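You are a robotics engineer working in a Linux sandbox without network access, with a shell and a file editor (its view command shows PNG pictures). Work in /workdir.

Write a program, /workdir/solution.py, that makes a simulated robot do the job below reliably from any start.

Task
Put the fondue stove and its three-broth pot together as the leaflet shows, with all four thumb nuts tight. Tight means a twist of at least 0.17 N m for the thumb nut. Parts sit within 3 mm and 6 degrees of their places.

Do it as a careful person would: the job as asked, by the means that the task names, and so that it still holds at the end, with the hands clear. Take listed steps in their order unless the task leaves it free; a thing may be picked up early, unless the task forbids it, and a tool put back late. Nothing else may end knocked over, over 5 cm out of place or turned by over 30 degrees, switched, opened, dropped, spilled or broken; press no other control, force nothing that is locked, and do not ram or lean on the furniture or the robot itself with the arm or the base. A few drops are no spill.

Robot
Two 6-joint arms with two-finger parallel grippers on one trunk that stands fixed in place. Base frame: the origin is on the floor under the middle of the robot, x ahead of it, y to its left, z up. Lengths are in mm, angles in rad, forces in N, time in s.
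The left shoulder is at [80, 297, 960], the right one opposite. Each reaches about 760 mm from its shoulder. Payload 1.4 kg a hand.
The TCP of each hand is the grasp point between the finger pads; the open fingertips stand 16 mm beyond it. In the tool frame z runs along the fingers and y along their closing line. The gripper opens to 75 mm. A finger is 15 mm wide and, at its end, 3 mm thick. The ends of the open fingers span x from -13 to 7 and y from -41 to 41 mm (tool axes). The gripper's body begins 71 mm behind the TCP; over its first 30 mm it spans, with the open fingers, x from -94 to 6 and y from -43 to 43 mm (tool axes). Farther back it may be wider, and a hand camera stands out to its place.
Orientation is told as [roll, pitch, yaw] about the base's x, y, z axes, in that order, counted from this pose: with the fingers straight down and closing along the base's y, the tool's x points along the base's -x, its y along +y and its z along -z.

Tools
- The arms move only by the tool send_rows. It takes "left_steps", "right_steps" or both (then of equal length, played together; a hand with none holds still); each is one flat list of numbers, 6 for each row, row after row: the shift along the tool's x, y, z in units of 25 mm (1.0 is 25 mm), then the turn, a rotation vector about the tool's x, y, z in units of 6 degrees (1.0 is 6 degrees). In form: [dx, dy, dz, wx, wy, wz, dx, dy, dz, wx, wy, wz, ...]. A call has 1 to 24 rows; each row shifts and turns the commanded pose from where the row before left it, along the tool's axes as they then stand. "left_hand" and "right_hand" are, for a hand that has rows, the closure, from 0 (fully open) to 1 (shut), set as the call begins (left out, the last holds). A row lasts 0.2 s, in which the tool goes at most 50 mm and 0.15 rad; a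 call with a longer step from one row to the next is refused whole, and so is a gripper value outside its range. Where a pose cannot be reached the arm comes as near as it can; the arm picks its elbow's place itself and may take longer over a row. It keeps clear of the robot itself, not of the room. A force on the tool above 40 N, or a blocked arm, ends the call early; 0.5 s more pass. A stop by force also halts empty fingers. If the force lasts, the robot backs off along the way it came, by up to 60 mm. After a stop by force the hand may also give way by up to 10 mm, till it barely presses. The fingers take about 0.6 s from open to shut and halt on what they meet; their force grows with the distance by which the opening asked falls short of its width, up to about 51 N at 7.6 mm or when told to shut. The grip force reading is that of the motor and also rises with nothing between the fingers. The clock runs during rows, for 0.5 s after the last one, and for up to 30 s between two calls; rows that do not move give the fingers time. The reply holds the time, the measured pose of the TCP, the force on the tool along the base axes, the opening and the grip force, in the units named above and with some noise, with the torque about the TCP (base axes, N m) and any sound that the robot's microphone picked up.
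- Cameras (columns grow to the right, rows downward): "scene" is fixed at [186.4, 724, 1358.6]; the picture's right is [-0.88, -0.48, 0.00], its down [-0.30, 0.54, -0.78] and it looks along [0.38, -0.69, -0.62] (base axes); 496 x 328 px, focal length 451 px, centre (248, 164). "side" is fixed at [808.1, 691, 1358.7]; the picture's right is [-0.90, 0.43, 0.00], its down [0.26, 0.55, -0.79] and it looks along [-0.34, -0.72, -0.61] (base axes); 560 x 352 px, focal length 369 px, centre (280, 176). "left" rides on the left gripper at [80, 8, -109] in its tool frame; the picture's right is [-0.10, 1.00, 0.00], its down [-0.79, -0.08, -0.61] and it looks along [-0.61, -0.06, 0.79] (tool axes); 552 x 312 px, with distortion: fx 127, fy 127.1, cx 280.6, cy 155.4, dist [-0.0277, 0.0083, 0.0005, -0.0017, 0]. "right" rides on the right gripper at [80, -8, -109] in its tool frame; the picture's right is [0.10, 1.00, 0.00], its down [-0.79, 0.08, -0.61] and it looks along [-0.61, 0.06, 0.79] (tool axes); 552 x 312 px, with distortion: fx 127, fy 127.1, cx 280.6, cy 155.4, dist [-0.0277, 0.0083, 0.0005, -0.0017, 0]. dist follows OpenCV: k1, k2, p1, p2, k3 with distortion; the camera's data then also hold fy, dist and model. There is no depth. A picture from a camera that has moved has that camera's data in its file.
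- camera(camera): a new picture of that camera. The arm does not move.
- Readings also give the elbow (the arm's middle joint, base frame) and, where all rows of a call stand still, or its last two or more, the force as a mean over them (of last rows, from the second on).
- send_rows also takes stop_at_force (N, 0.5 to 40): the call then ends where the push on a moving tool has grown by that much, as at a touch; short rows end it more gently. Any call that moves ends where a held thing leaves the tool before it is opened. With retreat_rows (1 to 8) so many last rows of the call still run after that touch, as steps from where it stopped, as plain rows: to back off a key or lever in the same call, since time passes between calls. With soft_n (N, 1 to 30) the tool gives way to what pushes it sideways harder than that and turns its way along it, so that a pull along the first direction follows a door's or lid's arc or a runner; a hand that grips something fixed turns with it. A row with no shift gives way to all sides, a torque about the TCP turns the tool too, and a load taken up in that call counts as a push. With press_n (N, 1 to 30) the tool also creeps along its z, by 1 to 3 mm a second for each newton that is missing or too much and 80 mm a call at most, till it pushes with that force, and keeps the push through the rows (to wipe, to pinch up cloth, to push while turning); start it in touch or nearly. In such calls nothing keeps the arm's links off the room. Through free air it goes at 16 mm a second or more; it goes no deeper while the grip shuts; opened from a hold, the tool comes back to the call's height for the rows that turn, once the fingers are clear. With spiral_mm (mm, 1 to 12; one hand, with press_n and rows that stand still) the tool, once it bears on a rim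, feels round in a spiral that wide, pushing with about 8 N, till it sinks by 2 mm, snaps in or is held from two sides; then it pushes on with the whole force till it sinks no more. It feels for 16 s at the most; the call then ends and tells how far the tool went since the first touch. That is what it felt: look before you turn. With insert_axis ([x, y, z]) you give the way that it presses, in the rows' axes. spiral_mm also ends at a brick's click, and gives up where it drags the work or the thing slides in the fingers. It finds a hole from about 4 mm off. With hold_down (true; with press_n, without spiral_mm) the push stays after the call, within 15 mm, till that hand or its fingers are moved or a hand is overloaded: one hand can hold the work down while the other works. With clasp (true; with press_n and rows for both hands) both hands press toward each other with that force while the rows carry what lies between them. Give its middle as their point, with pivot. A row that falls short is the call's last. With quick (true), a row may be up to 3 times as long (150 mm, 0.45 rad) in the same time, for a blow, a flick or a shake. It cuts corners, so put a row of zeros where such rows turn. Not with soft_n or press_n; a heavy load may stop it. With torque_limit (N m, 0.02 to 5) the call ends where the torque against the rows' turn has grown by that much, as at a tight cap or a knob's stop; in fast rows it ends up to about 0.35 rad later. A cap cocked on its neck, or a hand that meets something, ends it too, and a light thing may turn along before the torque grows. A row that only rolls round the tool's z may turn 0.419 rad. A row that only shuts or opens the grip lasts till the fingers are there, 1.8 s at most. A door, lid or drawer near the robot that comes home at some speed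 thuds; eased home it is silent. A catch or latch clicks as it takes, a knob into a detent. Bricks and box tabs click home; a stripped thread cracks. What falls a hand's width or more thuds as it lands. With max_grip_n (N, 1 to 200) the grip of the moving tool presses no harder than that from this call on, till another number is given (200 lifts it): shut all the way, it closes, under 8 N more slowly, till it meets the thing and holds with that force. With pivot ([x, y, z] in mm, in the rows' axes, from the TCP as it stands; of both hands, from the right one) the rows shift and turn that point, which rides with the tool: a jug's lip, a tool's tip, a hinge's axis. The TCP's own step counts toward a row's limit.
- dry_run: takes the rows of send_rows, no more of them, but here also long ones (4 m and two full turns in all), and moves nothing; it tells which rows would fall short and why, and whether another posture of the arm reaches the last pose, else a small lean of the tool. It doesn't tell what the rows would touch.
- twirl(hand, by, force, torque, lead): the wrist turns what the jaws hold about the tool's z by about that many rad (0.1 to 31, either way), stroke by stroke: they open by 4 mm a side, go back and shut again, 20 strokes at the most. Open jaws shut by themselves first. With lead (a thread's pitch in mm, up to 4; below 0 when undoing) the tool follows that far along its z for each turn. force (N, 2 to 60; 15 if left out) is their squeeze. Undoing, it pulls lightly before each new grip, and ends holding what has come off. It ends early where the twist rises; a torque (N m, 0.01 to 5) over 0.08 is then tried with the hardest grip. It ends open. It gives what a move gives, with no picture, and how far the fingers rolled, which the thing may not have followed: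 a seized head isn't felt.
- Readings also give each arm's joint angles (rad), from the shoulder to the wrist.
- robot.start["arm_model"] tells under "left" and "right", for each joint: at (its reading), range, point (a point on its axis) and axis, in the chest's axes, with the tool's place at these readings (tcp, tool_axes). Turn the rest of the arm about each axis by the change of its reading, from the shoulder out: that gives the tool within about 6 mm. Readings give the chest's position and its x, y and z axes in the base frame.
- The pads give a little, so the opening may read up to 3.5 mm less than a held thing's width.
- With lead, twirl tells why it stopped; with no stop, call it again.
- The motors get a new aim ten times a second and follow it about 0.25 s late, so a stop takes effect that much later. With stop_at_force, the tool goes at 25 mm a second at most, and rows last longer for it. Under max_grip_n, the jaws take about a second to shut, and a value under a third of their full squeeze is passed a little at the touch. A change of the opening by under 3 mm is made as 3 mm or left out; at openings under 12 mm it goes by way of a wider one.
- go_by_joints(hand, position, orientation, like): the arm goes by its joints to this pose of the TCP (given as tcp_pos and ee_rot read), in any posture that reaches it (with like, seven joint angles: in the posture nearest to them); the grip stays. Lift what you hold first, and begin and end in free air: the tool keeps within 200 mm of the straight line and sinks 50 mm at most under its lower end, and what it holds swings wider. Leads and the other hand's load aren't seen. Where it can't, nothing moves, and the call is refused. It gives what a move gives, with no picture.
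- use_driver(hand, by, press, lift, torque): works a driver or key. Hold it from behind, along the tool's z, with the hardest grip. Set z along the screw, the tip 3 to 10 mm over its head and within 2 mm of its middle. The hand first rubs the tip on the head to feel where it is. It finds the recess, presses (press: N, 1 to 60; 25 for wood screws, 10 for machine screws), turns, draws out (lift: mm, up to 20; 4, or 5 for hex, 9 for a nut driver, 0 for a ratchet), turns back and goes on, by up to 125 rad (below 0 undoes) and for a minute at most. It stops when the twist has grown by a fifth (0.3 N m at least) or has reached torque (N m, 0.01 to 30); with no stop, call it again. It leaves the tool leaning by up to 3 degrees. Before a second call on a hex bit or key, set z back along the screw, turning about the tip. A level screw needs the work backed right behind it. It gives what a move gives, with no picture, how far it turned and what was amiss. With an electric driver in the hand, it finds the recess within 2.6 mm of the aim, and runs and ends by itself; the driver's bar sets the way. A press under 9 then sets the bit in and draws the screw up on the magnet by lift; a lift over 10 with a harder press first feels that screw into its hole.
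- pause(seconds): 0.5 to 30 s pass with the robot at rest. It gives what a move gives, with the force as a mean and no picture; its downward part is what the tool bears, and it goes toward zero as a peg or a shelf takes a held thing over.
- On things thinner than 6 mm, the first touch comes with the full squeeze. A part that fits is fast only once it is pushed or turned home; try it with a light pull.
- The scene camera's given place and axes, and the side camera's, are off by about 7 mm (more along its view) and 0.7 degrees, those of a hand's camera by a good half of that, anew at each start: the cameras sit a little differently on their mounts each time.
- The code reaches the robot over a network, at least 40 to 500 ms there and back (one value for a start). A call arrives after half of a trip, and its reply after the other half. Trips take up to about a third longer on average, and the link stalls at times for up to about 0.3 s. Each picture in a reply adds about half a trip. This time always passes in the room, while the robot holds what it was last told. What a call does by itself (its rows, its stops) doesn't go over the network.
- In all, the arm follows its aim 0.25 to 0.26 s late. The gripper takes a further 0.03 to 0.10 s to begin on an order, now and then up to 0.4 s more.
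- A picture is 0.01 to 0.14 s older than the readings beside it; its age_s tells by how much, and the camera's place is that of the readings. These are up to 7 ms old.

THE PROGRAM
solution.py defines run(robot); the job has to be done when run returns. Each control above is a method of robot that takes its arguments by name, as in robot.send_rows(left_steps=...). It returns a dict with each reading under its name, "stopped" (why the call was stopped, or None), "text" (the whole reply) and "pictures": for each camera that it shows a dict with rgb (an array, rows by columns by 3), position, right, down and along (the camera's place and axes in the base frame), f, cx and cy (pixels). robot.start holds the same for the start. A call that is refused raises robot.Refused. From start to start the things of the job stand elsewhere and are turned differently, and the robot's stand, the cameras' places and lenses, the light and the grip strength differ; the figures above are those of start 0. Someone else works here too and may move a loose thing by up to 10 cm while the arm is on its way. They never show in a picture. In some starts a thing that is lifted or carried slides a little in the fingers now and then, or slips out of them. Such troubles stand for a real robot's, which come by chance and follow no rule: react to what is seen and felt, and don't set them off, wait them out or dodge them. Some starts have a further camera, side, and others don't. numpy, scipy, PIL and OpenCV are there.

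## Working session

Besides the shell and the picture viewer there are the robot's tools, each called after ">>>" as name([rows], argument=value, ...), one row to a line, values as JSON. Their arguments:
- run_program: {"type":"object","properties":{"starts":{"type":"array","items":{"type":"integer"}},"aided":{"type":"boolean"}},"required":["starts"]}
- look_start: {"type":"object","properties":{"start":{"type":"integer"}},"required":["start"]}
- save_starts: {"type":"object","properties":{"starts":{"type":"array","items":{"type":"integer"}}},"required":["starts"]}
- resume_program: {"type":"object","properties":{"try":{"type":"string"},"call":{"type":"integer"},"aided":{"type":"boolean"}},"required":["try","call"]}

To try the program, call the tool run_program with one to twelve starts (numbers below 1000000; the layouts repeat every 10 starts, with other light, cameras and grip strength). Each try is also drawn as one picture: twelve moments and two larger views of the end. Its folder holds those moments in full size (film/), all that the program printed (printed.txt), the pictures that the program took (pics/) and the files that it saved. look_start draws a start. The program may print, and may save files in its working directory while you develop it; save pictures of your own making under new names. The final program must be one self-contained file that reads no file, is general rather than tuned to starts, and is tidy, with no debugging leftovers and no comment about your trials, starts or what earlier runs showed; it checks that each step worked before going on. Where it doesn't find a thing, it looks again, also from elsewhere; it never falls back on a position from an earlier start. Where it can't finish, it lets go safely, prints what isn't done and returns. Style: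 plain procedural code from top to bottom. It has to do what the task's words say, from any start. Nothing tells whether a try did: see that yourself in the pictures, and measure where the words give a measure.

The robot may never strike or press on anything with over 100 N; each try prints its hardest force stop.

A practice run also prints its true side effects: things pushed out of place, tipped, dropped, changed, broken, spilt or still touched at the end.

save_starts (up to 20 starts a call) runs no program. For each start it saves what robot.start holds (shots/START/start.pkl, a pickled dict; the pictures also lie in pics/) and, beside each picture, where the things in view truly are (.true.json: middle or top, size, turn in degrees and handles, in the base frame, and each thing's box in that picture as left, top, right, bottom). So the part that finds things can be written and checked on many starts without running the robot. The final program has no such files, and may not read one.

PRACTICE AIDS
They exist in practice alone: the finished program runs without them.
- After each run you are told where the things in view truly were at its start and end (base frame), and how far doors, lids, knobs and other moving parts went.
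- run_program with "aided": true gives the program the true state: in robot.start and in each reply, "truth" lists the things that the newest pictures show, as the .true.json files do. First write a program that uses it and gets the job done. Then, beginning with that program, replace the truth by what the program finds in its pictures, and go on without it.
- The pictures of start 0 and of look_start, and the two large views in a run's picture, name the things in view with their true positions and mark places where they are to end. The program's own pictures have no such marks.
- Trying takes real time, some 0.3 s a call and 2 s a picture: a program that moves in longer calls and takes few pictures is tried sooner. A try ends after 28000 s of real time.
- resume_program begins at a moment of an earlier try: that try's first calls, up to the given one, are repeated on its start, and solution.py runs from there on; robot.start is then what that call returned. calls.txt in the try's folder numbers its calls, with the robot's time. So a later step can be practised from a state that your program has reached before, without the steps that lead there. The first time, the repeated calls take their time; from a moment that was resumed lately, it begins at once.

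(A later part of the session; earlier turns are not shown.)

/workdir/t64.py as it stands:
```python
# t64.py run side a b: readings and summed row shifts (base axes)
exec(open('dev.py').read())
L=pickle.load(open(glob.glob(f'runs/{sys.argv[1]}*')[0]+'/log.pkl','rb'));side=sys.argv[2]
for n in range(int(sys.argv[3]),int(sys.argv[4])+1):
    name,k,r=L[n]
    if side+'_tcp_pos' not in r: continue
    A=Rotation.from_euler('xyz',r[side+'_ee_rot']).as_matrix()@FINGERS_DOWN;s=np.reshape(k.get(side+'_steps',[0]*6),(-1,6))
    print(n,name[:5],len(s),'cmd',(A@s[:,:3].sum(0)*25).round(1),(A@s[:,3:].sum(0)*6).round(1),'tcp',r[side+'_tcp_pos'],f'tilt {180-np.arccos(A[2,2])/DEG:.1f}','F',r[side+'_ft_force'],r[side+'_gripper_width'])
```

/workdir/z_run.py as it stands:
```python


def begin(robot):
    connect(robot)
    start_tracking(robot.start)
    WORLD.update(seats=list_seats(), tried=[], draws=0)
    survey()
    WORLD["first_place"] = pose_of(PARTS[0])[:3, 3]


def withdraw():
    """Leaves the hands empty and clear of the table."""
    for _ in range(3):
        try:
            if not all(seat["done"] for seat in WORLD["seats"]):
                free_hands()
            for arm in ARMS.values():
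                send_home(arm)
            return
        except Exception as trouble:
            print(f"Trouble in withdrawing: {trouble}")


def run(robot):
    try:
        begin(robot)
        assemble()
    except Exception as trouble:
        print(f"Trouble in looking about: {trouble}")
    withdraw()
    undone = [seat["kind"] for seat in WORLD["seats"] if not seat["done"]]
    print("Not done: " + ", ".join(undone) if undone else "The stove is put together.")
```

```bash
cd /workdir && ls && wc -l src/*.py z_run.py devlog.py && cat mk.sh && ls runs | tail -15
```

```text
calib.py
dev.py
dev_shapes0.py
devba.py
devlog.py
e1.py
e2.py
e3.py
e4.py
e5.py
e6.py
ed.py
exp_lib.py
kin.py
leaf.py
mk.sh
mont.py
nt.sh
pics
rp.py
runs
shots
show.py
solution.py
src
src_v1
src_v2
src_v3
src_v4
src_v5
src_v6
src_v7
src_v8
st.py
start0
t1.py
t10.py
t11.py
t12.py
t13.py
t14.py
t15.py
t16.py
t17.py
t18.py
t19.py
t2.py
t20.py
t21.py
t22.py
t23.py
t24.py
t25.py
t26.py
t27.py
t28.py
t29.py
t3.py
t30.py
t31.py
t32.py
t33.py
t34.py
t35.py
t36.py
t37.py
t38.py
t39.py
t4.py
t40.py
t41.py
t42.py
t43.py
t44.py
t45.py
t46.py
t47.py
t48.py
t49.py
t5.py
t50.py
t51.py
t52.py
t53.py
t54.py
t55.py
t56.py
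t57.py
t58.py
t59.py
t6.py
t60.py
t61.py
t62.py
t63.py
t64.py
t65.py
t66.py
t67.py
t68.py
t69.py
t7.py
t70.py
t71.py
t72.py
t73.py
t74.py
t75.py
t8.py
t9.py
txt.py
up.py
v
wd.py
x1.py
x2.py
x3.py
x4.py
x5.py
x6.py
z_run.py
   109 src/a_math.py
    46 src/b0_solids.py
    42 src/b1_shapes.py
    57 src/b2_kinds.py
   210 src/c_see.py
   234 src/d_arm.py
   205 src/e_track.py
   213 src/f_find.py
   495 src/g_plan.py
   158 src/h_survey.py
   544 src/i_work.py
    32 z_run.py
    59 devlog.py
  2404 total
# mk.sh [run file] [state file to resume from]
cd /workdir; cat src/*.py ${1:-z_run.py} devlog.py > solution.py
if [ -n "$2" ]; then python - "$2" <<'PY'
import sys,base64,zlib,re
f=sys.argv[1];s=open('solution.py').read()
open('solution.py','w').write(s.replace('#STATE',"_BASE = %s; _STATE = %r"%(re.search(r'state_(\d+)',f)[1],base64.b64encode(zlib.compress(open(f,'rb').read())).decode())))
PY
fi
python -m pyflakes solution.py 2>/dev/null | grep -v redefinition | head; python -c "import solution"
024_start95
024_start97
024_start98
025_start113
025_start114
025_start115
025_start116
025_start117
025_start118
025_start119
025_start120
025_start121
025_start122
025_start125
025_start127
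```

```bash
cd /workdir && awk '$1>=455' runs/025_start114/notes.txt | cut -c1-220 | head -80
```

```text
459   sunk leg 0.98/46 [-0.2 0.7 -9.7 0.9 1. -0.3]
460  probe leg 0.90/44 [-1.1 -0.4 -10.1 0.7 1. -0.4]
462   lower leg 0.94/51 [-0.9 -0.4 -45.2 0.2 0.4 -0.1] [0.1, -0.1, 2.3]
464   lower leg 0.98/46 [0. 0. -88.4 -0.3 -0.4 -0.] [-0.9, 0.1, 1.7]
465   lower leg 0.98/46 [-0.2 0.6 -92.2 0. 0.1 0.1] [-3.2, 2.8, 1.4]
469  left leg 0.96/75 [-0.9 -0.2 0.6 -0.3 -0. 0.1] base 0.79/166 [578.6 -112.5 0.2]
469 park leg [450.8 69. 740.] left cost 9.5 tilt 40 slant -40
471  hover leg 0.90/69 [-0.1 0.2 -0.5]
474  hover leg 0.81/73 [-0. 0.6 -0.]
478 TROUBLE the fingers don't get round the leg 
481 park leg [450.8 69. 740.] left cost 11.5 tilt 40 slant -40
483  hover leg 0.90/70 [0.3 0.2 0.2]
485  hover leg 0.94/71 [-0.4 0. -0.2]
489 TROUBLE the fingers don't get round the leg 
492 park leg [450.8 69. 740.] left cost 13.6 tilt 40 slant -40
494  hover leg 0.88/69 [-0.2 -0.7 0.1]
496  hover leg 0.92/68 [-0.4 0.2 -0.4]
500 TROUBLE the fingers don't get round the leg 
503 park leg [450.8 69. 740.] left cost 15.6 tilt 40 slant -40
505  hover leg 0.91/69 [0.4 -0.4 0.]
507  hover leg 0.92/70 [-0.4 0.5 0.]
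511 TROUBLE the fingers don't get round the leg 
514 park leg [450.8 69. 740.] left cost 17.6 tilt 40 slant -40
516  hover leg 0.91/70 [0.8 -0.1 0.3]
518  hover leg 0.87/68 [-0.4 0.4 -0.2]
522 TROUBLE the fingers don't get round the leg 
525 park leg [450.8 69. 740.] left cost 16.6 tilt 40 slant -20
527  hover leg 0.92/66 [-0. -1. 0.3]
532  hover leg 0.77/66 [-0. 0.3 -0.3]
536 TROUBLE the fingers don't get round the leg 
539 park leg [450.8 69. 740.] left cost 20.2 tilt 40 slant -40
541  hover leg 0.91/69 [-0.1 0.2 0.]
545  hover leg 0.93/71 [-0.9 -0.7 -0.5]
549 TROUBLE the fingers don't get round the leg 
552 park leg [450.8 69. 740.] left cost 22.1 tilt 40 slant -40
554  hover leg 0.91/69 [0.9 0.3 0.2]
556  hover leg 0.90/71 [-0.4 0.5 -0.1]
560 TROUBLE the fingers don't get round the leg 
563 park leg [450.8 69. 740.] left cost 24.2 tilt 40 slant -40
565  hover leg 0.88/69 [0.3 -0. 0.5]
567  hover leg 0.90/70 [-0.5 0.3 -0.3]
571 TROUBLE the fingers don't get round the leg 
574 park leg [450.8 69. 740.] left cost 26.2 tilt 40 slant -40
576  hover leg 0.91/69 [0.4 -0.1 0.3]
578  hover leg 0.88/71 [-0.3 0.1 -0.4]
582 TROUBLE the fingers don't get round the leg 
585 park leg [450.8 69. 740.] left cost 28.3 tilt 40 slant -40
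587  hover leg 0.88/69 [0.7 -0.6 0.3]
589  hover leg 0.92/70 [-0.6 0.6 -0.2]
593 TROUBLE the fingers don't get round the leg 
596 park leg [450.8 69. 740.] left cost 30.2 tilt 40 slant -40
598  hover leg 0.90/69 [0.4 -0.1 0.3]
600  hover leg 0.92/69 [-0.6 -0.1 -0.4]
604 TROUBLE the fingers don't get round the leg 
607 park leg [450.8 69. 740.] left cost 32.2 tilt 40 slant -40
609  hover leg 0.88/69 [0.7 -0. 0.2]
611  hover leg 0.86/69 [-0.2 0.6 -0.]
615 TROUBLE the fingers don't get round the leg 
618 park leg [450.8 69. 740.] left cost 34.3 tilt 40 slant -40
620  hover leg 0.88/69 [0. -1.1 0.]
622  hover leg 0.90/71 [-0.4 0.1 -0.3]
626 TROUBLE the fingers don't get round the leg 
```

```bash
cd /workdir && bash mk.sh && sed -n 1,290p src/i_work.py
```

```text
# ---------------------------------------------------------------- handling parts


def state(part):
    return f"{part['kind']} {part['support']:.2f}/{part['shown']:.0f}"


def approach(part, arm, grip, opening):
    """Brings the open fingers round a part, guided by the hand's camera."""
    facts, name = GRIPS[part["kind"]], arm["name"]
    WORLD["tried"].append(pose_of(part) @ grip)
    travel(arm, shifted(pose_of(part) @ grip, UP * 45), opening)
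    for height in (min(facts["top"] - facts["low"] + 4, 30), 0):
        before = pose_of(part)
        unsettle(part, doubts(4, 0, 0, 4) if height else doubts(1, 0, 0, 1))
        view = look(name, WIDE)
        regain(part, view, doubts(5, 0, 0, 5))
        note(" hover", state(part), gap(pose_of(part), before)[[0, 1, 5]] * [1, 1, 1 / DEG])
        check(part["kind"] != "nut" or not turns_out_otherwise(part, view), "a nut doesn't rest the way it seemed to")
        if absent(part):
            rise(arm, 30)
            look_for(part, arm, view)
            check(False, f"the {part['kind']} was not where it had been")
        check(norm(gap(pose_of(part), before) * LEVER) < 40, f"the {part['kind']} has moved")
        goal = shifted(pose_of(part) @ grip, UP * height)
        check(solve(arm, goal, arm["angles"])[1] < 1, f"the {part['kind']} is out of reach")
        glide({name: [goal]}, pace=10)
        settle(arm, goal, 2 if height else 1.5, 3)
        check(norm(gap(tool(arm), goal)[:3]) < 6, f"the fingers don't get round the {part['kind']}")
    note(" at", err(inv(grip) @ inv(pose_of(part)) @ tool(arm)))


def grasp(part, arm, grip, opening):
    width = GRIPS[part["kind"]]["width"]
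    approach(part, arm, grip, opening)
    set_jaws(arm, 0)
    arm["held"] = arm["width"]
    note(" width", arm["width"], WORLD["reply"][arm["name"] + "_grasp_force"])
    check(max(width - 5, 0.4) < arm["width"] < width + 4, f"the grip on the {part['kind']} is not right")


def look_at_load(arm, slide, droop=0.2):
    """Looks how the held part sits; it may have slid down between the pads, swung in them or drooped to one side.

    Only a part that reaches far out of the pads swings much, and only one that is held by its wall droops much."""
    part, pose = arm["load"], tool(arm)
    pivot, fair = upright(*pose[:3, 3], bearing(pose[:3, 1]) - 90 * DEG), max(0.35, 0.72 * part["support"])
    swing = 1.3 * DEG * min(1, (norm(part["offset"][:3, 3]) / 55) ** 2)
    doubt = np.array([0.3, 0.1, 1, droop * DEG, swing, 0.3 * DEG])
    unsettle(part, slide * doubt, pivot)
    view = look(arm["name"], WIDE if slide > 1 else (4, 3, 2, 2))
    regain(part, view, doubts(3, 4, 6, 4) if "wall" in GRIPS[part["kind"]] else 4.5 * doubt, pivot, fair)
    return view


def check_hold(part):
    check(part["support"] > 0.22 or part["shown"] < 12, f"the {part['kind']} has slid far in the fingers")


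def sunk(part):
    """How far a part on the stove has to rise to be free of its seat."""
    seat = SEATS[part["kind"]]
    near = norm(middle_of(part)[:2] - middle_of(PARTS[0])[:2]) < 110
    return near * max(0, TABLE + seat["height"] + seat["entry"] - pose_of(part)[2, 3])


def pick(plan):
    """Takes hold of a part as planned and lifts it."""
    part, arm, grip, slant = plan["part"], plan["arm"], plan["grip"], plan.get("slant", 0)
    if "end" in plan:
        reset(part, pose_of(part) @ plan["end"], doubts(4, 0.1, 0.1, 4))
    grasp(part, arm, inv(pose_of(part)) @ swung(part, grip, slant) @ grip, GRIPS[part["kind"]]["opening"] + 40 * abs(slant))
    pose = swung(part, grip, slant)
    aside = (inv(tool(arm)) @ pose @ grip)[1, 3]
    part["offset"] = inv(pose_of(part["carrier"])) @ shifted(pose, -aside * tool(arm)[:3, 1])
    unsettle(part, doubts(1 + 5 * abs(slant), 0.2, 0.5, 1 + 3 * lying(part)))
    tips = "wall" in GRIPS[part["kind"]] or on_stove(part)
    view = look(arm["name"], WIDE if lying(part) else (5, 4, 3, 2, 2))
    regain(part, view, doubts(2, tips, 4 * tips, 6), frame(tool(arm)[:3, 3]))
    if not on_stove(part):
        part["came_from"] = pose_of(part)
    hand_over(part, arm)
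    arm["load"], part["seat"] = part, None
    note(" shut", state(part), err(part["offset"] @ grip))
    arm["sag_variance"] += (0.3 * DEG) ** 2
    rise(arm, 35 + sunk(part))
    look_at_load(arm, 1.5, 1.5 if "wall" in GRIPS[part["kind"]] else 0.3)
    note(" lifted", state(part), err(part["offset"] @ grip), arm["width"], WORLD["reply"][arm["name"] + "_ft_force"])
    check_hold(part)


def held_at(part, pose, height=0.0):
    """The TCP's pose with the held part so far above a pose."""
    return shifted(pose, UP * height) @ inv(part["offset"])


def sink(arm, place, depth, play):
    """Lowers the held part's foot onto a place in small steps, and on till it is stopped or has gone so deep.

    Below the place it is steered only where it is off by more than the play."""
    foot, owed = pose_of(arm["load"])[:3, 3], 0
    for _ in range(24):
        aside, height = (place - foot)[:2], foot[2] - place[2]
        if owed > 3.2 + np.clip(height - 2, 0, 2.3) or height < -depth:
            break
        if height > 0:
            due = creep(arm, foot, np.r_[0.7 * aside, -np.clip(height + 1.8 - 4 * max(0, norm(aside) - 0.5), 0, 1.8)])
        else:
            due = creep(arm, foot, np.r_[0.7 * unit(aside) * np.clip(norm(aside) - play, 0, 1.5), -1.8])
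        above, foot = foot, pose_of(arm["load"])[:3, 3]
        owed = 0.75 * owed + (foot - above - due)[2]


def ease(arm):
    """Takes the push off the fingers."""
    glide({arm["name"]: [shifted(tool(arm), UP * 0.3)]}, free=False)


def let_go(arm, opening):
    """Opens the fingers and lifts them away."""
    if arm["load"]:
        hand_over(arm["load"], None)
    arm["load"] = None
    set_jaws(arm, opening)
    arm["sag_variance"] += (0.3 * DEG) ** 2
    rise(arm, 42)


def set_down(arm, spot):
    """Stands or lays the held part at a spot on the table."""
    part = arm["load"]
    travel(arm, held_at(part, spot, 30))
    look_at_load(arm, 1.5)
    glide({arm["name"]: [held_at(part, spot, 5)]}, pace=10)
    settle(arm, held_at(part, spot, 5), 2.5, 2)
    sink(arm, spot[:3, 3] + 8 * UP, 9, 2 if part["kind"] == "nut" else 5)
    ease(arm)
    let_go(arm, GRIPS[part["kind"]]["opening"])
    reset(part, shifted(spot, (pose_of(part) - spot)[:3, 3] * [1, 1, 0]), doubts(3, 0.1, 0.1, 3))
    view = look(arm["name"], WIDE)
    regain(part, view, doubts(5, 0, 0, 5))
    note(" parked", state(part), err(inv(spot) @ pose_of(part)))
    if absent(part):
        look_for(part, arm, view)


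def shove(plan):
    """Pulls a part nearer, or pushes a nut over, with the shut fingertips."""
    part, arm = plan["part"], plan["arm"]
    approach(part, arm, plan["grip"], 3)
    glide({arm["name"]: [shifted(tool(arm), shift) for shift in plan["path"]]}, pace=5, free=False)
    glide({arm["name"]: [shifted(tool(arm), 40 * UP - 0.1 * plan["path"][-1])]}, pace=10, free=False)
    set_jaws(arm, 75)
    look_for(part, arm, look(arm["name"], WIDE))


def stretch_at(places):
    """How far the arms have to reach for the farthest rod, with the base at each of the places."""
    reaches = [norm(places[..., None, :2] + CORNERS - arm["points"][0, :2]) for arm in ARMS.values()]
    return 0.8 * np.min(reaches, 0).max(-1) + 0.2 * np.mean(reaches, (0, -1))


def draw_base():
    """Pulls the base a little nearer by its front rods, if its back rods are hard to reach and the way is free."""
    base, loaded = PARTS[0], list(filter(on_stove, PARTS))
    place, edge = pose_of(base)[:3, 3], apply(pose_of(base), SKINS["base"][SKINS["base"][:, 2] == 0])
    if stretch_at(place) < 635 or WORLD["draws"] > 2:
        return
    shifts = lattice((-42, -30), (0, 30), 3)
    shifts = shifts[norm(shifts) < 43] + (WORLD["first_place"] - place) * [1, 1, 0]
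    swept = edge + np.multiply.outer([0.3, 0.65, 1], shifts)[:, :, None]
    room = room_round(swept.reshape(-1, 3), *loaded).reshape(swept.shape[:3]).min((0, 2))
    gains = (stretch_at(place) - stretch_at(place + shifts)) * (room > 7)
    goal, grips = upright(*place + shifts[gains.argmax()]), {}
    for name, side in SIDES.items() if gains.max() > 15 else ():
        holds = shifted(HOLDS["base"], (-67, 67 * side, 0))
        cost = pick_costs(base, holds)[name] + pose_costs(ARMS[name], goal @ holds, 30, known_parts(*loaded), base, 45)
        cost[side * np.sin(COURSES) > -0.3] = np.inf
        if np.isfinite(cost.min()):
            grips[name] = best_of(holds, cost)
    if len(grips) < 2:
        return
    note("draw base", f"{stretch_at(place):.0f}", err(pose_of(base)), shifts[gains.argmax()])
    WORLD["draws"] += 1
    for name, grip in grips.items():
        grasp(base, ARMS[name], grip, GRIPS["base"]["opening"])
    start = pose_of(base)
    before = {name: tool(arm) for name, arm in ARMS.items()}
    glide({name: [goal @ inv(start) @ pose] for name, pose in before.items()}, pace=4, free=False)
    moved = np.mean([gap(tool(arm), before[name])[:3] for name, arm in ARMS.items()], 0)
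    base["offset"] = shifted(start, moved * [1, 1, 0])
    unsettle(base, doubts(4, 0, 0, 2))
    for arm in ARMS.values():
        ease(arm)
        let_go(arm, GRIPS["base"]["opening"])
        regain(base, look(arm["name"], WIDE), doubts(5, 0, 0, 3))
        rise(arm, 45)
    note(" drawn", state(base), moved, err(pose_of(base)))


# ---------------------------------------------------------------- putting the stove together

# Where a part is tried in turn, in mm along and across the camera's line of sight.
AIMS = [(0, 0), (2, 0), (-2, 0), (0, 1.5), (0, -1.5), (4, 0), (-4, 0)]


def look_at_stove(arm, doubt):
    """Looks where the base has slid to, and how the held part sits."""
    base, before = PARTS[0], pose_of(PARTS[0])
    unsettle(base, doubts(doubt, 0, 0, doubt / 2.5))
    view = look_at_load(arm, min(doubt / 2, 1.5)) if arm["load"] else look(arm["name"], WIDE)
    regain(base, view, doubts(5, 0, 0, 3))
    if base["shown"] > 30 and absent(base):
        find_near(base, [view])
        check(base["found"] and norm(gap(pose_of(base), before) * LEVER) < 30, "the base has moved")
    return view


def is_in(part, seat, slack):
    """Whether the foot of a part is all round inside the mouth of its seat, and within so many mm of its axis."""
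    off, entry = gap(pose_of(part), place_of(seat)), seat["entry"]
    depth = entry - seat["bevel"] - off[2] - min(entry / 12, 1) * seat["rim"] * norm(off[3:5])
    return norm(off[:2]) < slack and depth > min(3.5, 0.55 * (entry - seat["drop"]))


def astray(part, seat):
    """Whether a part lies too far off or too much aslant for a small spiral to find its seat."""
    off = gap(pose_of(part), place_of(seat))
    return norm(off[:2]) > 5.5 or norm(off[3:5]) > 6 * DEG


def take_as_in(part, seat, doubt):
    """Takes in that the foot of a part lies on the axis of its seat."""
    believe(part, place_of(seat), doubts(doubt, 1e3, 1e3, 1e3), named(seat["on"])[0])


def where(part, seat):
    return state(part), gap(pose_of(part), shifted(place_of(seat), UP * seat["entry"])) / [1, 1, 1, DEG, DEG, DEG]


def feed_in(arm, seat, aim):
    """Lowers the held part into the mouth of its seat, feeling round where it meets the rim. Tells whether it went in."""
    part, entry = arm["load"], seat["entry"]
    settle(arm, held_at(part, place_of(seat), entry + 10), 1.3, 3)
    look_at_stove(arm, 1)
    settle(arm, held_at(part, place_of(seat), entry + 9), 1.6, 2)
    sight = bearing(pose_of(part)[:3, 3] - pose_of(CAMERAS[arm["name"]])[:3, 3])
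    mouth = place_of(seat)[:3, 3] + rot(UP * sight) @ np.r_[np.multiply(aim, 1 + seat["bevel"] / 3), entry + 1]
    note("  above", *where(part, seat))
    sink(arm, mouth, 1 + min(entry - seat["drop"], 8) + 1.5 * seat["bevel"], seat["play"] + seat["bevel"])
    note("  sunk", *where(part, seat))
    look_at_stove(arm, 1 + seat["bevel"] / 2)
    note(" probe", *where(part, seat))
    if is_in(part, seat, 5.5) or astray(part, seat) or seat["bevel"]:
        return is_in(part, seat, 5.5)
    feel_round(arm)
    note("  felt", *where(part, seat))
    unsettle(PARTS[0], doubts(4, 0, 0, 2))
    if is_in(part, seat, 13):
        take_as_in(part, seat, seat["play"] + 0.5)
    look_at_stove(arm, 2.5)
    note(" spiral", *where(part, seat), state(PARTS[0]), err(pose_of(PARTS[0]))[[0, 1, 5]])
    return is_in(part, seat, 9)


def lower(arm, seat):
    """Lets the held part down in its seat to just above its place, or till it binds. Tells whether it stayed in the seat."""
    part, rest = arm["load"], seat["drop"]
    for stride in (15 if seat["bevel"] else 35, 45, 45, 45):
        height = gap(pose_of(part), place_of(seat))[2]
        if height < rest + 2:
            break
        take_as_in(part, seat, seat["play"] + 0.5)
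        goal = held_at(part, place_of(seat), max(rest, height - stride))
        glide({arm["name"]: [goal]}, pace=7, free=False)
        if gap(tool(arm), goal)[2] > 18 and not seat["bevel"]:
            break
        if height > 15:
            look_at_stove(arm, 1.5)
        note("  lower", *where(part, seat), WORLD["reply"][arm["name"] + "_ft_force"])
        if seat["bevel"] and (absent(part) or astray(part, seat)):
            return False
    return True


def centre(arm, seat, held):
    """Draws a part that the fingers hold in its seat onto the stove's axis; held is its pose in the tool's frame."""
    goal, foot = apply(pose_of(PARTS[0]), seat["offset"][:3, 3]), (tool(arm) @ held)[:3, 3]
    goal[2] = np.clip(goal[2] + seat["drop"], foot[2] - 1.5, foot[2] + 0.3)
```

```bash
cd /workdir && sed -n 291,544p src/i_work.py; cat z_run.py
```

```text
    inward = (goal - foot)[:2] @ (foot - arm["points"][0])[:2] < 0
    track = [foot - goal]
    for _ in range(6):
        if norm((goal - foot)[:2]) < 0.5 or foot[2] - goal[2] > 0.4 * seat["entry"]:
            break
        creep(arm, foot, np.clip(0.8 * (goal - foot), -2, 2), inward)
        foot = (tool(arm) @ held)[:3, 3]
        track.append(foot - goal)
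    note("  centred", seat["kind"], inward, *track)


def insert(arm, seat):
    """Gets the held part into its seat; where it catches, it is lifted and tried close by. Tells whether it is well in."""
    part = arm["load"]
    for aim in AIMS:
        if feed_in(arm, seat, aim) and lower(arm, seat):
            return gap(pose_of(part), place_of(seat))[2] < max(seat["drop"] + 5, seat["entry"] - 10)
        glide({arm["name"]: [shifted(tool(arm), UP * (10 + sunk(part)))]}, pace=5, free=False)
        look_at_stove(arm, 3)
    check(False, f"the {part['kind']} doesn't go into its seat")


def sits(part, seat):
    """Whether a part showed in its seat in the last picture."""
    off = gap(pose_of(part), place_of(seat))
    turn = abs(off[5]) if KINDS[part["kind"]]["period"] else 0
    return (part["shown"] > 4 and part["support"] > 0.35 and norm(off[:2]) < 5 and turn < 4 * DEG
            and abs(off[2]) < 2.8 and norm(off[3:5]) < min(5 * DEG, 2.4 / seat["rim"]))


def confirm(arm, part, seat, down):
    """Makes sure, if need be from three sides, that a part which was let go sits in its seat."""
    for side in (0, 1, -1):
        unsettle(part, doubts(1, 1.5, 1.5, 2))
        if side:
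            go_aside(arm, middle_of(part), side)
        view = look_at_stove(arm, 1.5 + abs(side))
        regain(part, view, doubts(4, 4 if down else 10, 4, 4))
        note(" left", state(part), gap(pose_of(part), place_of(seat)) / [1, 1, 1, DEG, DEG, DEG], state(PARTS[0]), err(pose_of(PARTS[0]))[[0, 1, 5]])
        if sits(part, seat):
            believe(part, place_of(seat), doubts(seat["play"], 0.3, 0.2, 1e3), named(seat["on"])[0])
            part["seat"] = seat
            return
    part["seat"] = None
    if not shows(part, view):
        look_for(part, arm, view)
    check(False, f"the {part['kind']} doesn't sit in its place")


def put(arm, seat):
    """Carries the held part to its seat, lets it down and makes sure that it sits there."""
    part, base = arm["load"], PARTS[0]
    travel(arm, held_at(part, place_of(seat), seat["entry"] + 18))
    look_at_stove(arm, 3)
    note(" over", state(part), state(base), err(inv(place_of(seat)) @ pose_of(part)))
    check_hold(part)
    down = insert(arm, seat)
    if down and KINDS[part["kind"]]["count"] == 1:
        unsettle(part, doubts(seat.get("blur", 0.8), 0, 0, 0))
        take_as_in(part, seat, 0.8 * seat["play"])
        ease(arm)
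        centre(arm, seat, part["offset"])
    else:
        ease(arm)
    let_go(arm, GRIPS[part["kind"]]["opening"])
    hand_over(part, base)
    part["turned"] = 0
    if down:
        unsettle(part, doubts(3, 9, 3, 0))
        believe(part, place_of(seat), doubts(1, 0.1, 0.1, 1e3), base)
    confirm(arm, part, seat, down)


def gauge(parts):
    """Looks at parts on the stove from four sides. Tells how far the farthest lies off its axis."""
    for part in parts:
        unsettle(part, doubts(2, 0, 0, 0))
    for arm in sorted(ARMS.values(), key=lambda arm: norm(tool(arm)[:3, 3] - middle_of(parts[0]))):
        for side in (1, -1):
            go_aside(arm, middle_of(parts[0]), side)
            look_at_stove(arm, 1)
            note("  gauge", *[f"{state(part)} {part['offset'][:2, 3]}" for part in parts])
    return max(norm(part["offset"][:2, 3]) for part in parts)


def true_up(seat):
    """The play in the seats of a stack adds up: shifts the stack by one of its parts till it is near the stove's axis."""
    parts = named(*seat["stack"])
    part, kind = parts[0], seat["stack"][0]
    while gauge(parts) > seat["limit"] and seat["shifts"] < 3:
        seat["shifts"] += 1
        name, cost = min(pick_costs(part, HOLDS[kind]).items(), key=lambda pair: pair[1].min())
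        if not np.isfinite(cost.min()):
            break
        arm, grip, offset = ARMS[name], best_of(HOLDS[kind], cost), part["offset"]
        note("true up", kind, name, f"{cost.min():.1f}")
        grasp(part, arm, grip, GRIPS[kind]["opening"])
        held = inv(tool(arm)) @ pose_of(PARTS[0]) @ offset
        held[1, 3] -= (held @ grip)[1, 3]
        centre(arm, next(other for other in WORLD["seats"] if other["kind"] == kind), held)
        shift = (inv(pose_of(PARTS[0])) @ tool(arm) @ held - offset)[:3, 3] * [1, 1, 0]
        part["offset"] = offset
        for other in parts:
            other["offset"] = shifted(other["offset"], shift)
        let_go(arm, GRIPS[kind]["opening"])
        confirm(arm, filled_by(seat), seat, True)


def look_at_nut(arm, nut):
    """Looks how far down its rod a nut is, and seeks it if it isn't there."""
    unsettle(nut, doubts(0, 0.5, 0, 0))
    view = look_at_stove(arm, 2)
    note("  seen", f"{nut['turned']:.1f}", state(nut), err(nut["offset"])[:3], state(PARTS[0]), err(pose_of(PARTS[0]))[[0, 1, 5]])
    if absent(nut) and nut["turned"] < 2:
        rise(arm, 40)
        regain(nut, look_at_stove(arm, 3), doubts(1, 2, 1, 0))
        if absent(nut):
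            nut["seat"] = None
            look_for(nut, arm, view)
        check(False, "a nut doesn't show on its rod")


def arc(nut, grip, start, end, step):
    """The TCP's poses as it goes clockwise round a nut, from the angle start to end, sinking a little."""
    angles = np.linspace(start, end, int(abs(end - start) / step) + 2)[1:]
    return [turning_pose(nut) @ upright(0, 0, 0.5 - 0.5 * angle, -angle) @ grip for angle in angles]


def tighten(nut):
    """Runs a nut down its thread, stroke by stroke, till its twist stops slow strokes again and again."""
    plan = best_strokes(nut)
    check(np.isfinite(plan["cost"]), "no hand can turn a nut")
    arm, grip, name = plan["arm"], plan["grip"], plan["arm"]["name"]
    note("tighten", name, f"span {plan['span'] / DEG:.0f} tilt {180 - lean_of(grip) / DEG:.0f} cost {plan['cost']:.1f}")
    WORLD["tried"].append(turning_pose(nut) @ grip)
    travel(arm, shifted(turning_pose(nut) @ grip, UP * 33), 38)
    unseen, angle, stops = np.inf, 0, 0
    while stops < (3 if nut["turned"] > 5.5 else 6):
        if nut["turned"] > 10:
            nut["seat"] = None
            check(False, "a nut doesn't get tight")
        if unseen > 100 * DEG or stops:
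            look_at_nut(arm, nut)
            unseen = 0
        way_back = arc(nut, grip, angle, 0, 7.5 * DEG)
        glide({name: way_back}, pace=40 if angle else 10)
        settle(arm, way_back[-1], 2, 3)
        check(norm(gap(tool(arm), way_back[-1])[:3]) < 5, "the fingers don't get round a nut")
        set_jaws(arm, 20 if nut["turned"] < 5.5 else 0)
        check(21 < arm["width"] < 29, "the fingers miss a nut")
        before, step = tool(arm), 1.5 if stops else 4 if nut["turned"] > 5.5 else 7
        twist = TWIST if nut["turned"] < 7.5 else SLIPPING_TWIST
        stopped = glide({name: arc(nut, grip, 0, plan["span"], step * DEG)}, pace=40, free=False, torque_limit=twist)
        angle = -gap(tool(arm), before)[5]
        note("  stroke", f"{angle / DEG:.0f}", arm["width"], WORLD["reply"][name + "_grasp_force"], WORLD["reply"][name + "_moment"][2], WORLD["reply"][name + "_ft_force"])
        stops = (stops + 1 if angle < 25 * DEG else 1) if stopped else 0
        unseen += angle
        nut["turned"] += angle / (2 * np.pi)
        nut["offset"][2, 3] = max(nut["offset"][2, 3] - angle / (2 * np.pi), NUT_DOWN)
        set_jaws(arm, 38)
    rise(arm, 40)
    look_at_nut(arm, nut)
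    note(" tight", f"{nut['turned']:.2f}", state(nut), err(nut["offset"])[:3])
    check(nut["offset"][2, 3] < NUT_DOWN + 2.5, "a nut is stuck on its thread")


def at_hand(seat):
    """The parts that could still go into a seat."""
    return [part for part in named(seat["kind"]) if part["found"] and not part["seat"]]


def advance(seat):
    """Does the next thing toward filling a seat: fits a part, or first makes that possible."""
    parts = at_hand(seat)
    parts = [part for part in parts if on_stove(part)] or [part for part in parts if not lying(part)] or parts
    check(parts, f"no {seat['kind']} is to be seen")
    plan = best_move(parts, seat)
    if plan["cost"] > 14:
        plan = cheapest([plan, best_clearing(parts, seat)])
    check(np.isfinite(plan["cost"]), f"no grip takes the {seat['kind']} to its place")
    note(plan["move"], plan["part"]["kind"], plan["goal"][:3, 3] if "goal" in plan else plan["path"][-1], plan["arm"]["name"], f"cost {plan['cost']:.1f} tilt {180 - lean_of(plan['grip']) / DEG:.0f}", f"slant {plan['slant'] / DEG:.0f}" if "slant" in plan else "")
    if plan["move"] == "shove":
        shove(plan)
    elif plan["move"] == "park":
        pick(plan)
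        set_down(plan["arm"], plan["goal"])
    else:
        seat["offset"] = inv(pose_of(PARTS[0])) @ frame(apply(pose_of(PARTS[0]), seat["offset"][:3, 3]), plan["goal"][:3, :3])
        pick(plan)
        put(plan["arm"], seat)


def free_hands():
    """Puts down what is still held, looks for what has slipped out, and takes the fingers away from the parts."""
    for arm in ARMS.values():
        part = arm["load"]
        if holding(arm):
            rise(arm, 45 + sunk(part))
            set_down(arm, best_parking(arm))
        elif part:
            hand_over(part, None)
            arm["load"], part["found"] = None, False
            rise(arm, 40)
            set_jaws(arm, 75)
            look_for(part, arm, look(arm["name"], WIDE))
        elif arm["opening"] < 75 and tool(arm)[2, 3] < TABLE + 240:
            ease(arm)
            let_go(arm, max(arm["opening"], min(arm["width"] + 16, 75)))


def filled_by(seat):
    return next((part for part in PARTS if part["seat"] is seat and part["found"]), None)


def fill(seat):
    """Gets a seat filled, and a nut tight, in spite of mishaps. Tells whether that worked."""
    calm, vain_searches = True, 0
    for _ in range(14):
        try:
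            if not calm:
                free_hands()
            review()
            search()
            calm, vain_searches = True, vain_searches + bool(missing(seat["kind"]))
            if vain_searches > 4 and not at_hand(seat) and not filled_by(seat):
                break
            if not any(leg["seat"] for leg in named("leg")):
                draw_base()
            if not filled_by(seat):
                advance(seat)
            if filled_by(seat):
                if seat["kind"] == "nut":
                    tighten(filled_by(seat))
                if "stack" in seat:
                    true_up(seat)
                WORLD["tried"].clear()
                return True
        except Exception as trouble:
            print(f"Trouble with the {seat['kind']}: {trouble}")
            note("TROUBLE", trouble, "" if isinstance(trouble, RuntimeError) else _tb.format_exc()[-600:])
            calm = False
    return False


def list_seats():
    return [{"bevel": 0, "drop": 0.08 * facts["entry"], **facts, "kind": kind, "done": False, "shifts": 0, "offset": upright(*spot, facts["height"], facts.get("yaw", 0))}
            for kind, facts in SEATS.items() for spot in (CORNERS if KINDS[kind]["count"] > 1 else [(0, 0)])]


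def assemble():
    for seat in WORLD["seats"]:
        seat["done"] = seat["done"] or fill(seat)
        if not seat["done"]:
            break


def begin(robot):
    connect(robot)
    start_tracking(robot.start)
    WORLD.update(seats=list_seats(), tried=[], draws=0)
    survey()
    WORLD["first_place"] = pose_of(PARTS[0])[:3, 3]


def withdraw():
    """Leaves the hands empty and clear of the table."""
    for _ in range(3):
        try:
            if not all(seat["done"] for seat in WORLD["seats"]):
                free_hands()
            for arm in ARMS.values():
                send_home(arm)
            return
        except Exception as trouble:
            print(f"Trouble in withdrawing: {trouble}")


def run(robot):
    try:
        begin(robot)
        assemble()
    except Exception as trouble:
        print(f"Trouble in looking about: {trouble}")
    withdraw()
    undone = [seat["kind"] for seat in WORLD["seats"] if not seat["done"]]
    print("Not done: " + ", ".join(undone) if undone else "The stove is put together.")
```

```bash
cd /workdir && python t64.py 025_start114 left 469 480 2>&1 | cut -c1-200; ls runs/025_start114 | head -30; ls runs/025_start114/pics | sed -n 1,3p; ls runs/025_start114/pics | grep -E '^(46|47)' | head -30
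```

```text
470 send_ 14 cmd [126.   30.5 -69.8] [ 0.1 -1.3 -0.7] tcp [630.3, -34.5, 809.3] tilt 52.3 F [1.1, -0.8, 0.2] 69.6
472 send_ 3 cmd [ -2.5  -2.1 -13. ] [ 0.2 -0.8 -2.2] tcp [630.3, -36.1, 799.5] tilt 53.3 F [-1.9, 1.0, 1.8] 69.6
473 send_ 2 cmd [-3.8  3.  -5.1] [0.6 1.6 1.3] tcp [629.4, -36.1, 798.2] tilt 53.2 F [0.6, 0.0, 1.0] 69.6
475 send_ 5 cmd [  5.3  -2.1 -25.8] [-0.6 -1.2  0.1] tcp [640.4, -42.7, 782.6] tilt 56.7 F [0.8, -0.2, 5.6] 69.6
476 send_ 4 cmd [ -6.8   5.3 -10.4] [ 2.   1.6 -0.6] tcp [639.4, -43.1, 781.9] tilt 57.1 F [-1.1, 0.7, 7.5] 69.6
477 send_ 4 cmd [ 1.5  0.2 24.4] [-0.3 -0.6  0. ] tcp [630.1, -36.0, 784.9] tilt 53.5 F [4.9, -3.0, 0.9] 69.6
478 send_ 2 cmd [-1.  -0.  -1.8] [0.3 0.2 0. ] tcp [628.1, -35.0, 784.2] tilt 52.5 F [-3.5, 2.8, 2.5] 69.6
479 send_ 2 cmd [ 0.1 -0.3  2.9] [ 0.  -0.  -0.2] tcp [627.5, -35.1, 785.1] tilt 52.5 F [4.7, -2.6, 1.1] 69.6
480 send_ 1 cmd [0. 0. 0.] [0. 0. 0.] tcp [627.4, -35.6, 785.0] tilt 52.5 F [0.2, 0.6, -0.2] 74.4
calls.txt
film
film.png
fn_206.pkl
fn_258.pkl
fn_361.pkl
fn_60.pkl
log.pkl
notes.txt
pics
printed.txt
seen.pkl
solution.py
state_123.pkl
state_153.pkl
state_17.pkl
state_188.pkl
state_239.pkl
state_341.pkl
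state_396.pkl
state_432.pkl
state_469.pkl
000_left.json
000_left.png
000_right.json
462_right.json
462_right.png
464_right.json
464_right.png
467_right.json
467_right.png
469_right.json
469_right.png
473_right.json
473_right.png
476_left.json
476_left.png
478_left.json
478_left.png
```

```bash
cd /workdir && cat show.py | head -30; python show.py 025_start114 2 1 474 2>&1 | tail -3; ls runs/025_start114/pics | grep -E '^(47|48)' 
```

```text
# show.py run scale cols n[:l,t,r,b] ...   overlays of the believed scene on the pictures of calls n (crop in the turned picture); n- = no overlay
exec(open('dev.py').read())
run,s,cols=sys.argv[1],float(sys.argv[2]),int(sys.argv[3]);run=os.path.basename(glob.glob(f'runs/{run}*')[0])
L=loadlog(run);S=pickle.load(open(f'runs/{run}/seen.pkl','rb'));ims=[];crop=None
def logged(n):
    v=make_view(next(iter(L[n][2]['pictures'].values())));v['pose']=S[n]['pose']
    return v,[dict(kind=k,pose=P,shape=SHAPES[k] if k!='finger' else FINGERS[1 if y>0 else -1]) for k,P,_,_,y in S[n]['things']]
for a in sys.argv[4:]:
    a,_,c=a.partition(':');n=max(k for k in S if k<=int(a.rstrip('-')));crop=[int(int(x)*s) for x in c.split(',')] if c else crop
    v,T=logged(n);im=draw(v,None if a[-1]=='-' else T,s)
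    if crop: im=im[crop[1]:crop[3],crop[0]:crop[2]].copy()
    cv2.putText(im,str(n),(3,14),0,.5,(0,255,255));ims.append(im)
grid(ims,cols)
473_right.json
473_right.png
476_left.json
476_left.png
478_left.json
478_left.png
481_left.json
481_left.png
484_left.json
484_left.png
487_left.json
487_left.png
489_left.json
489_left.png
```

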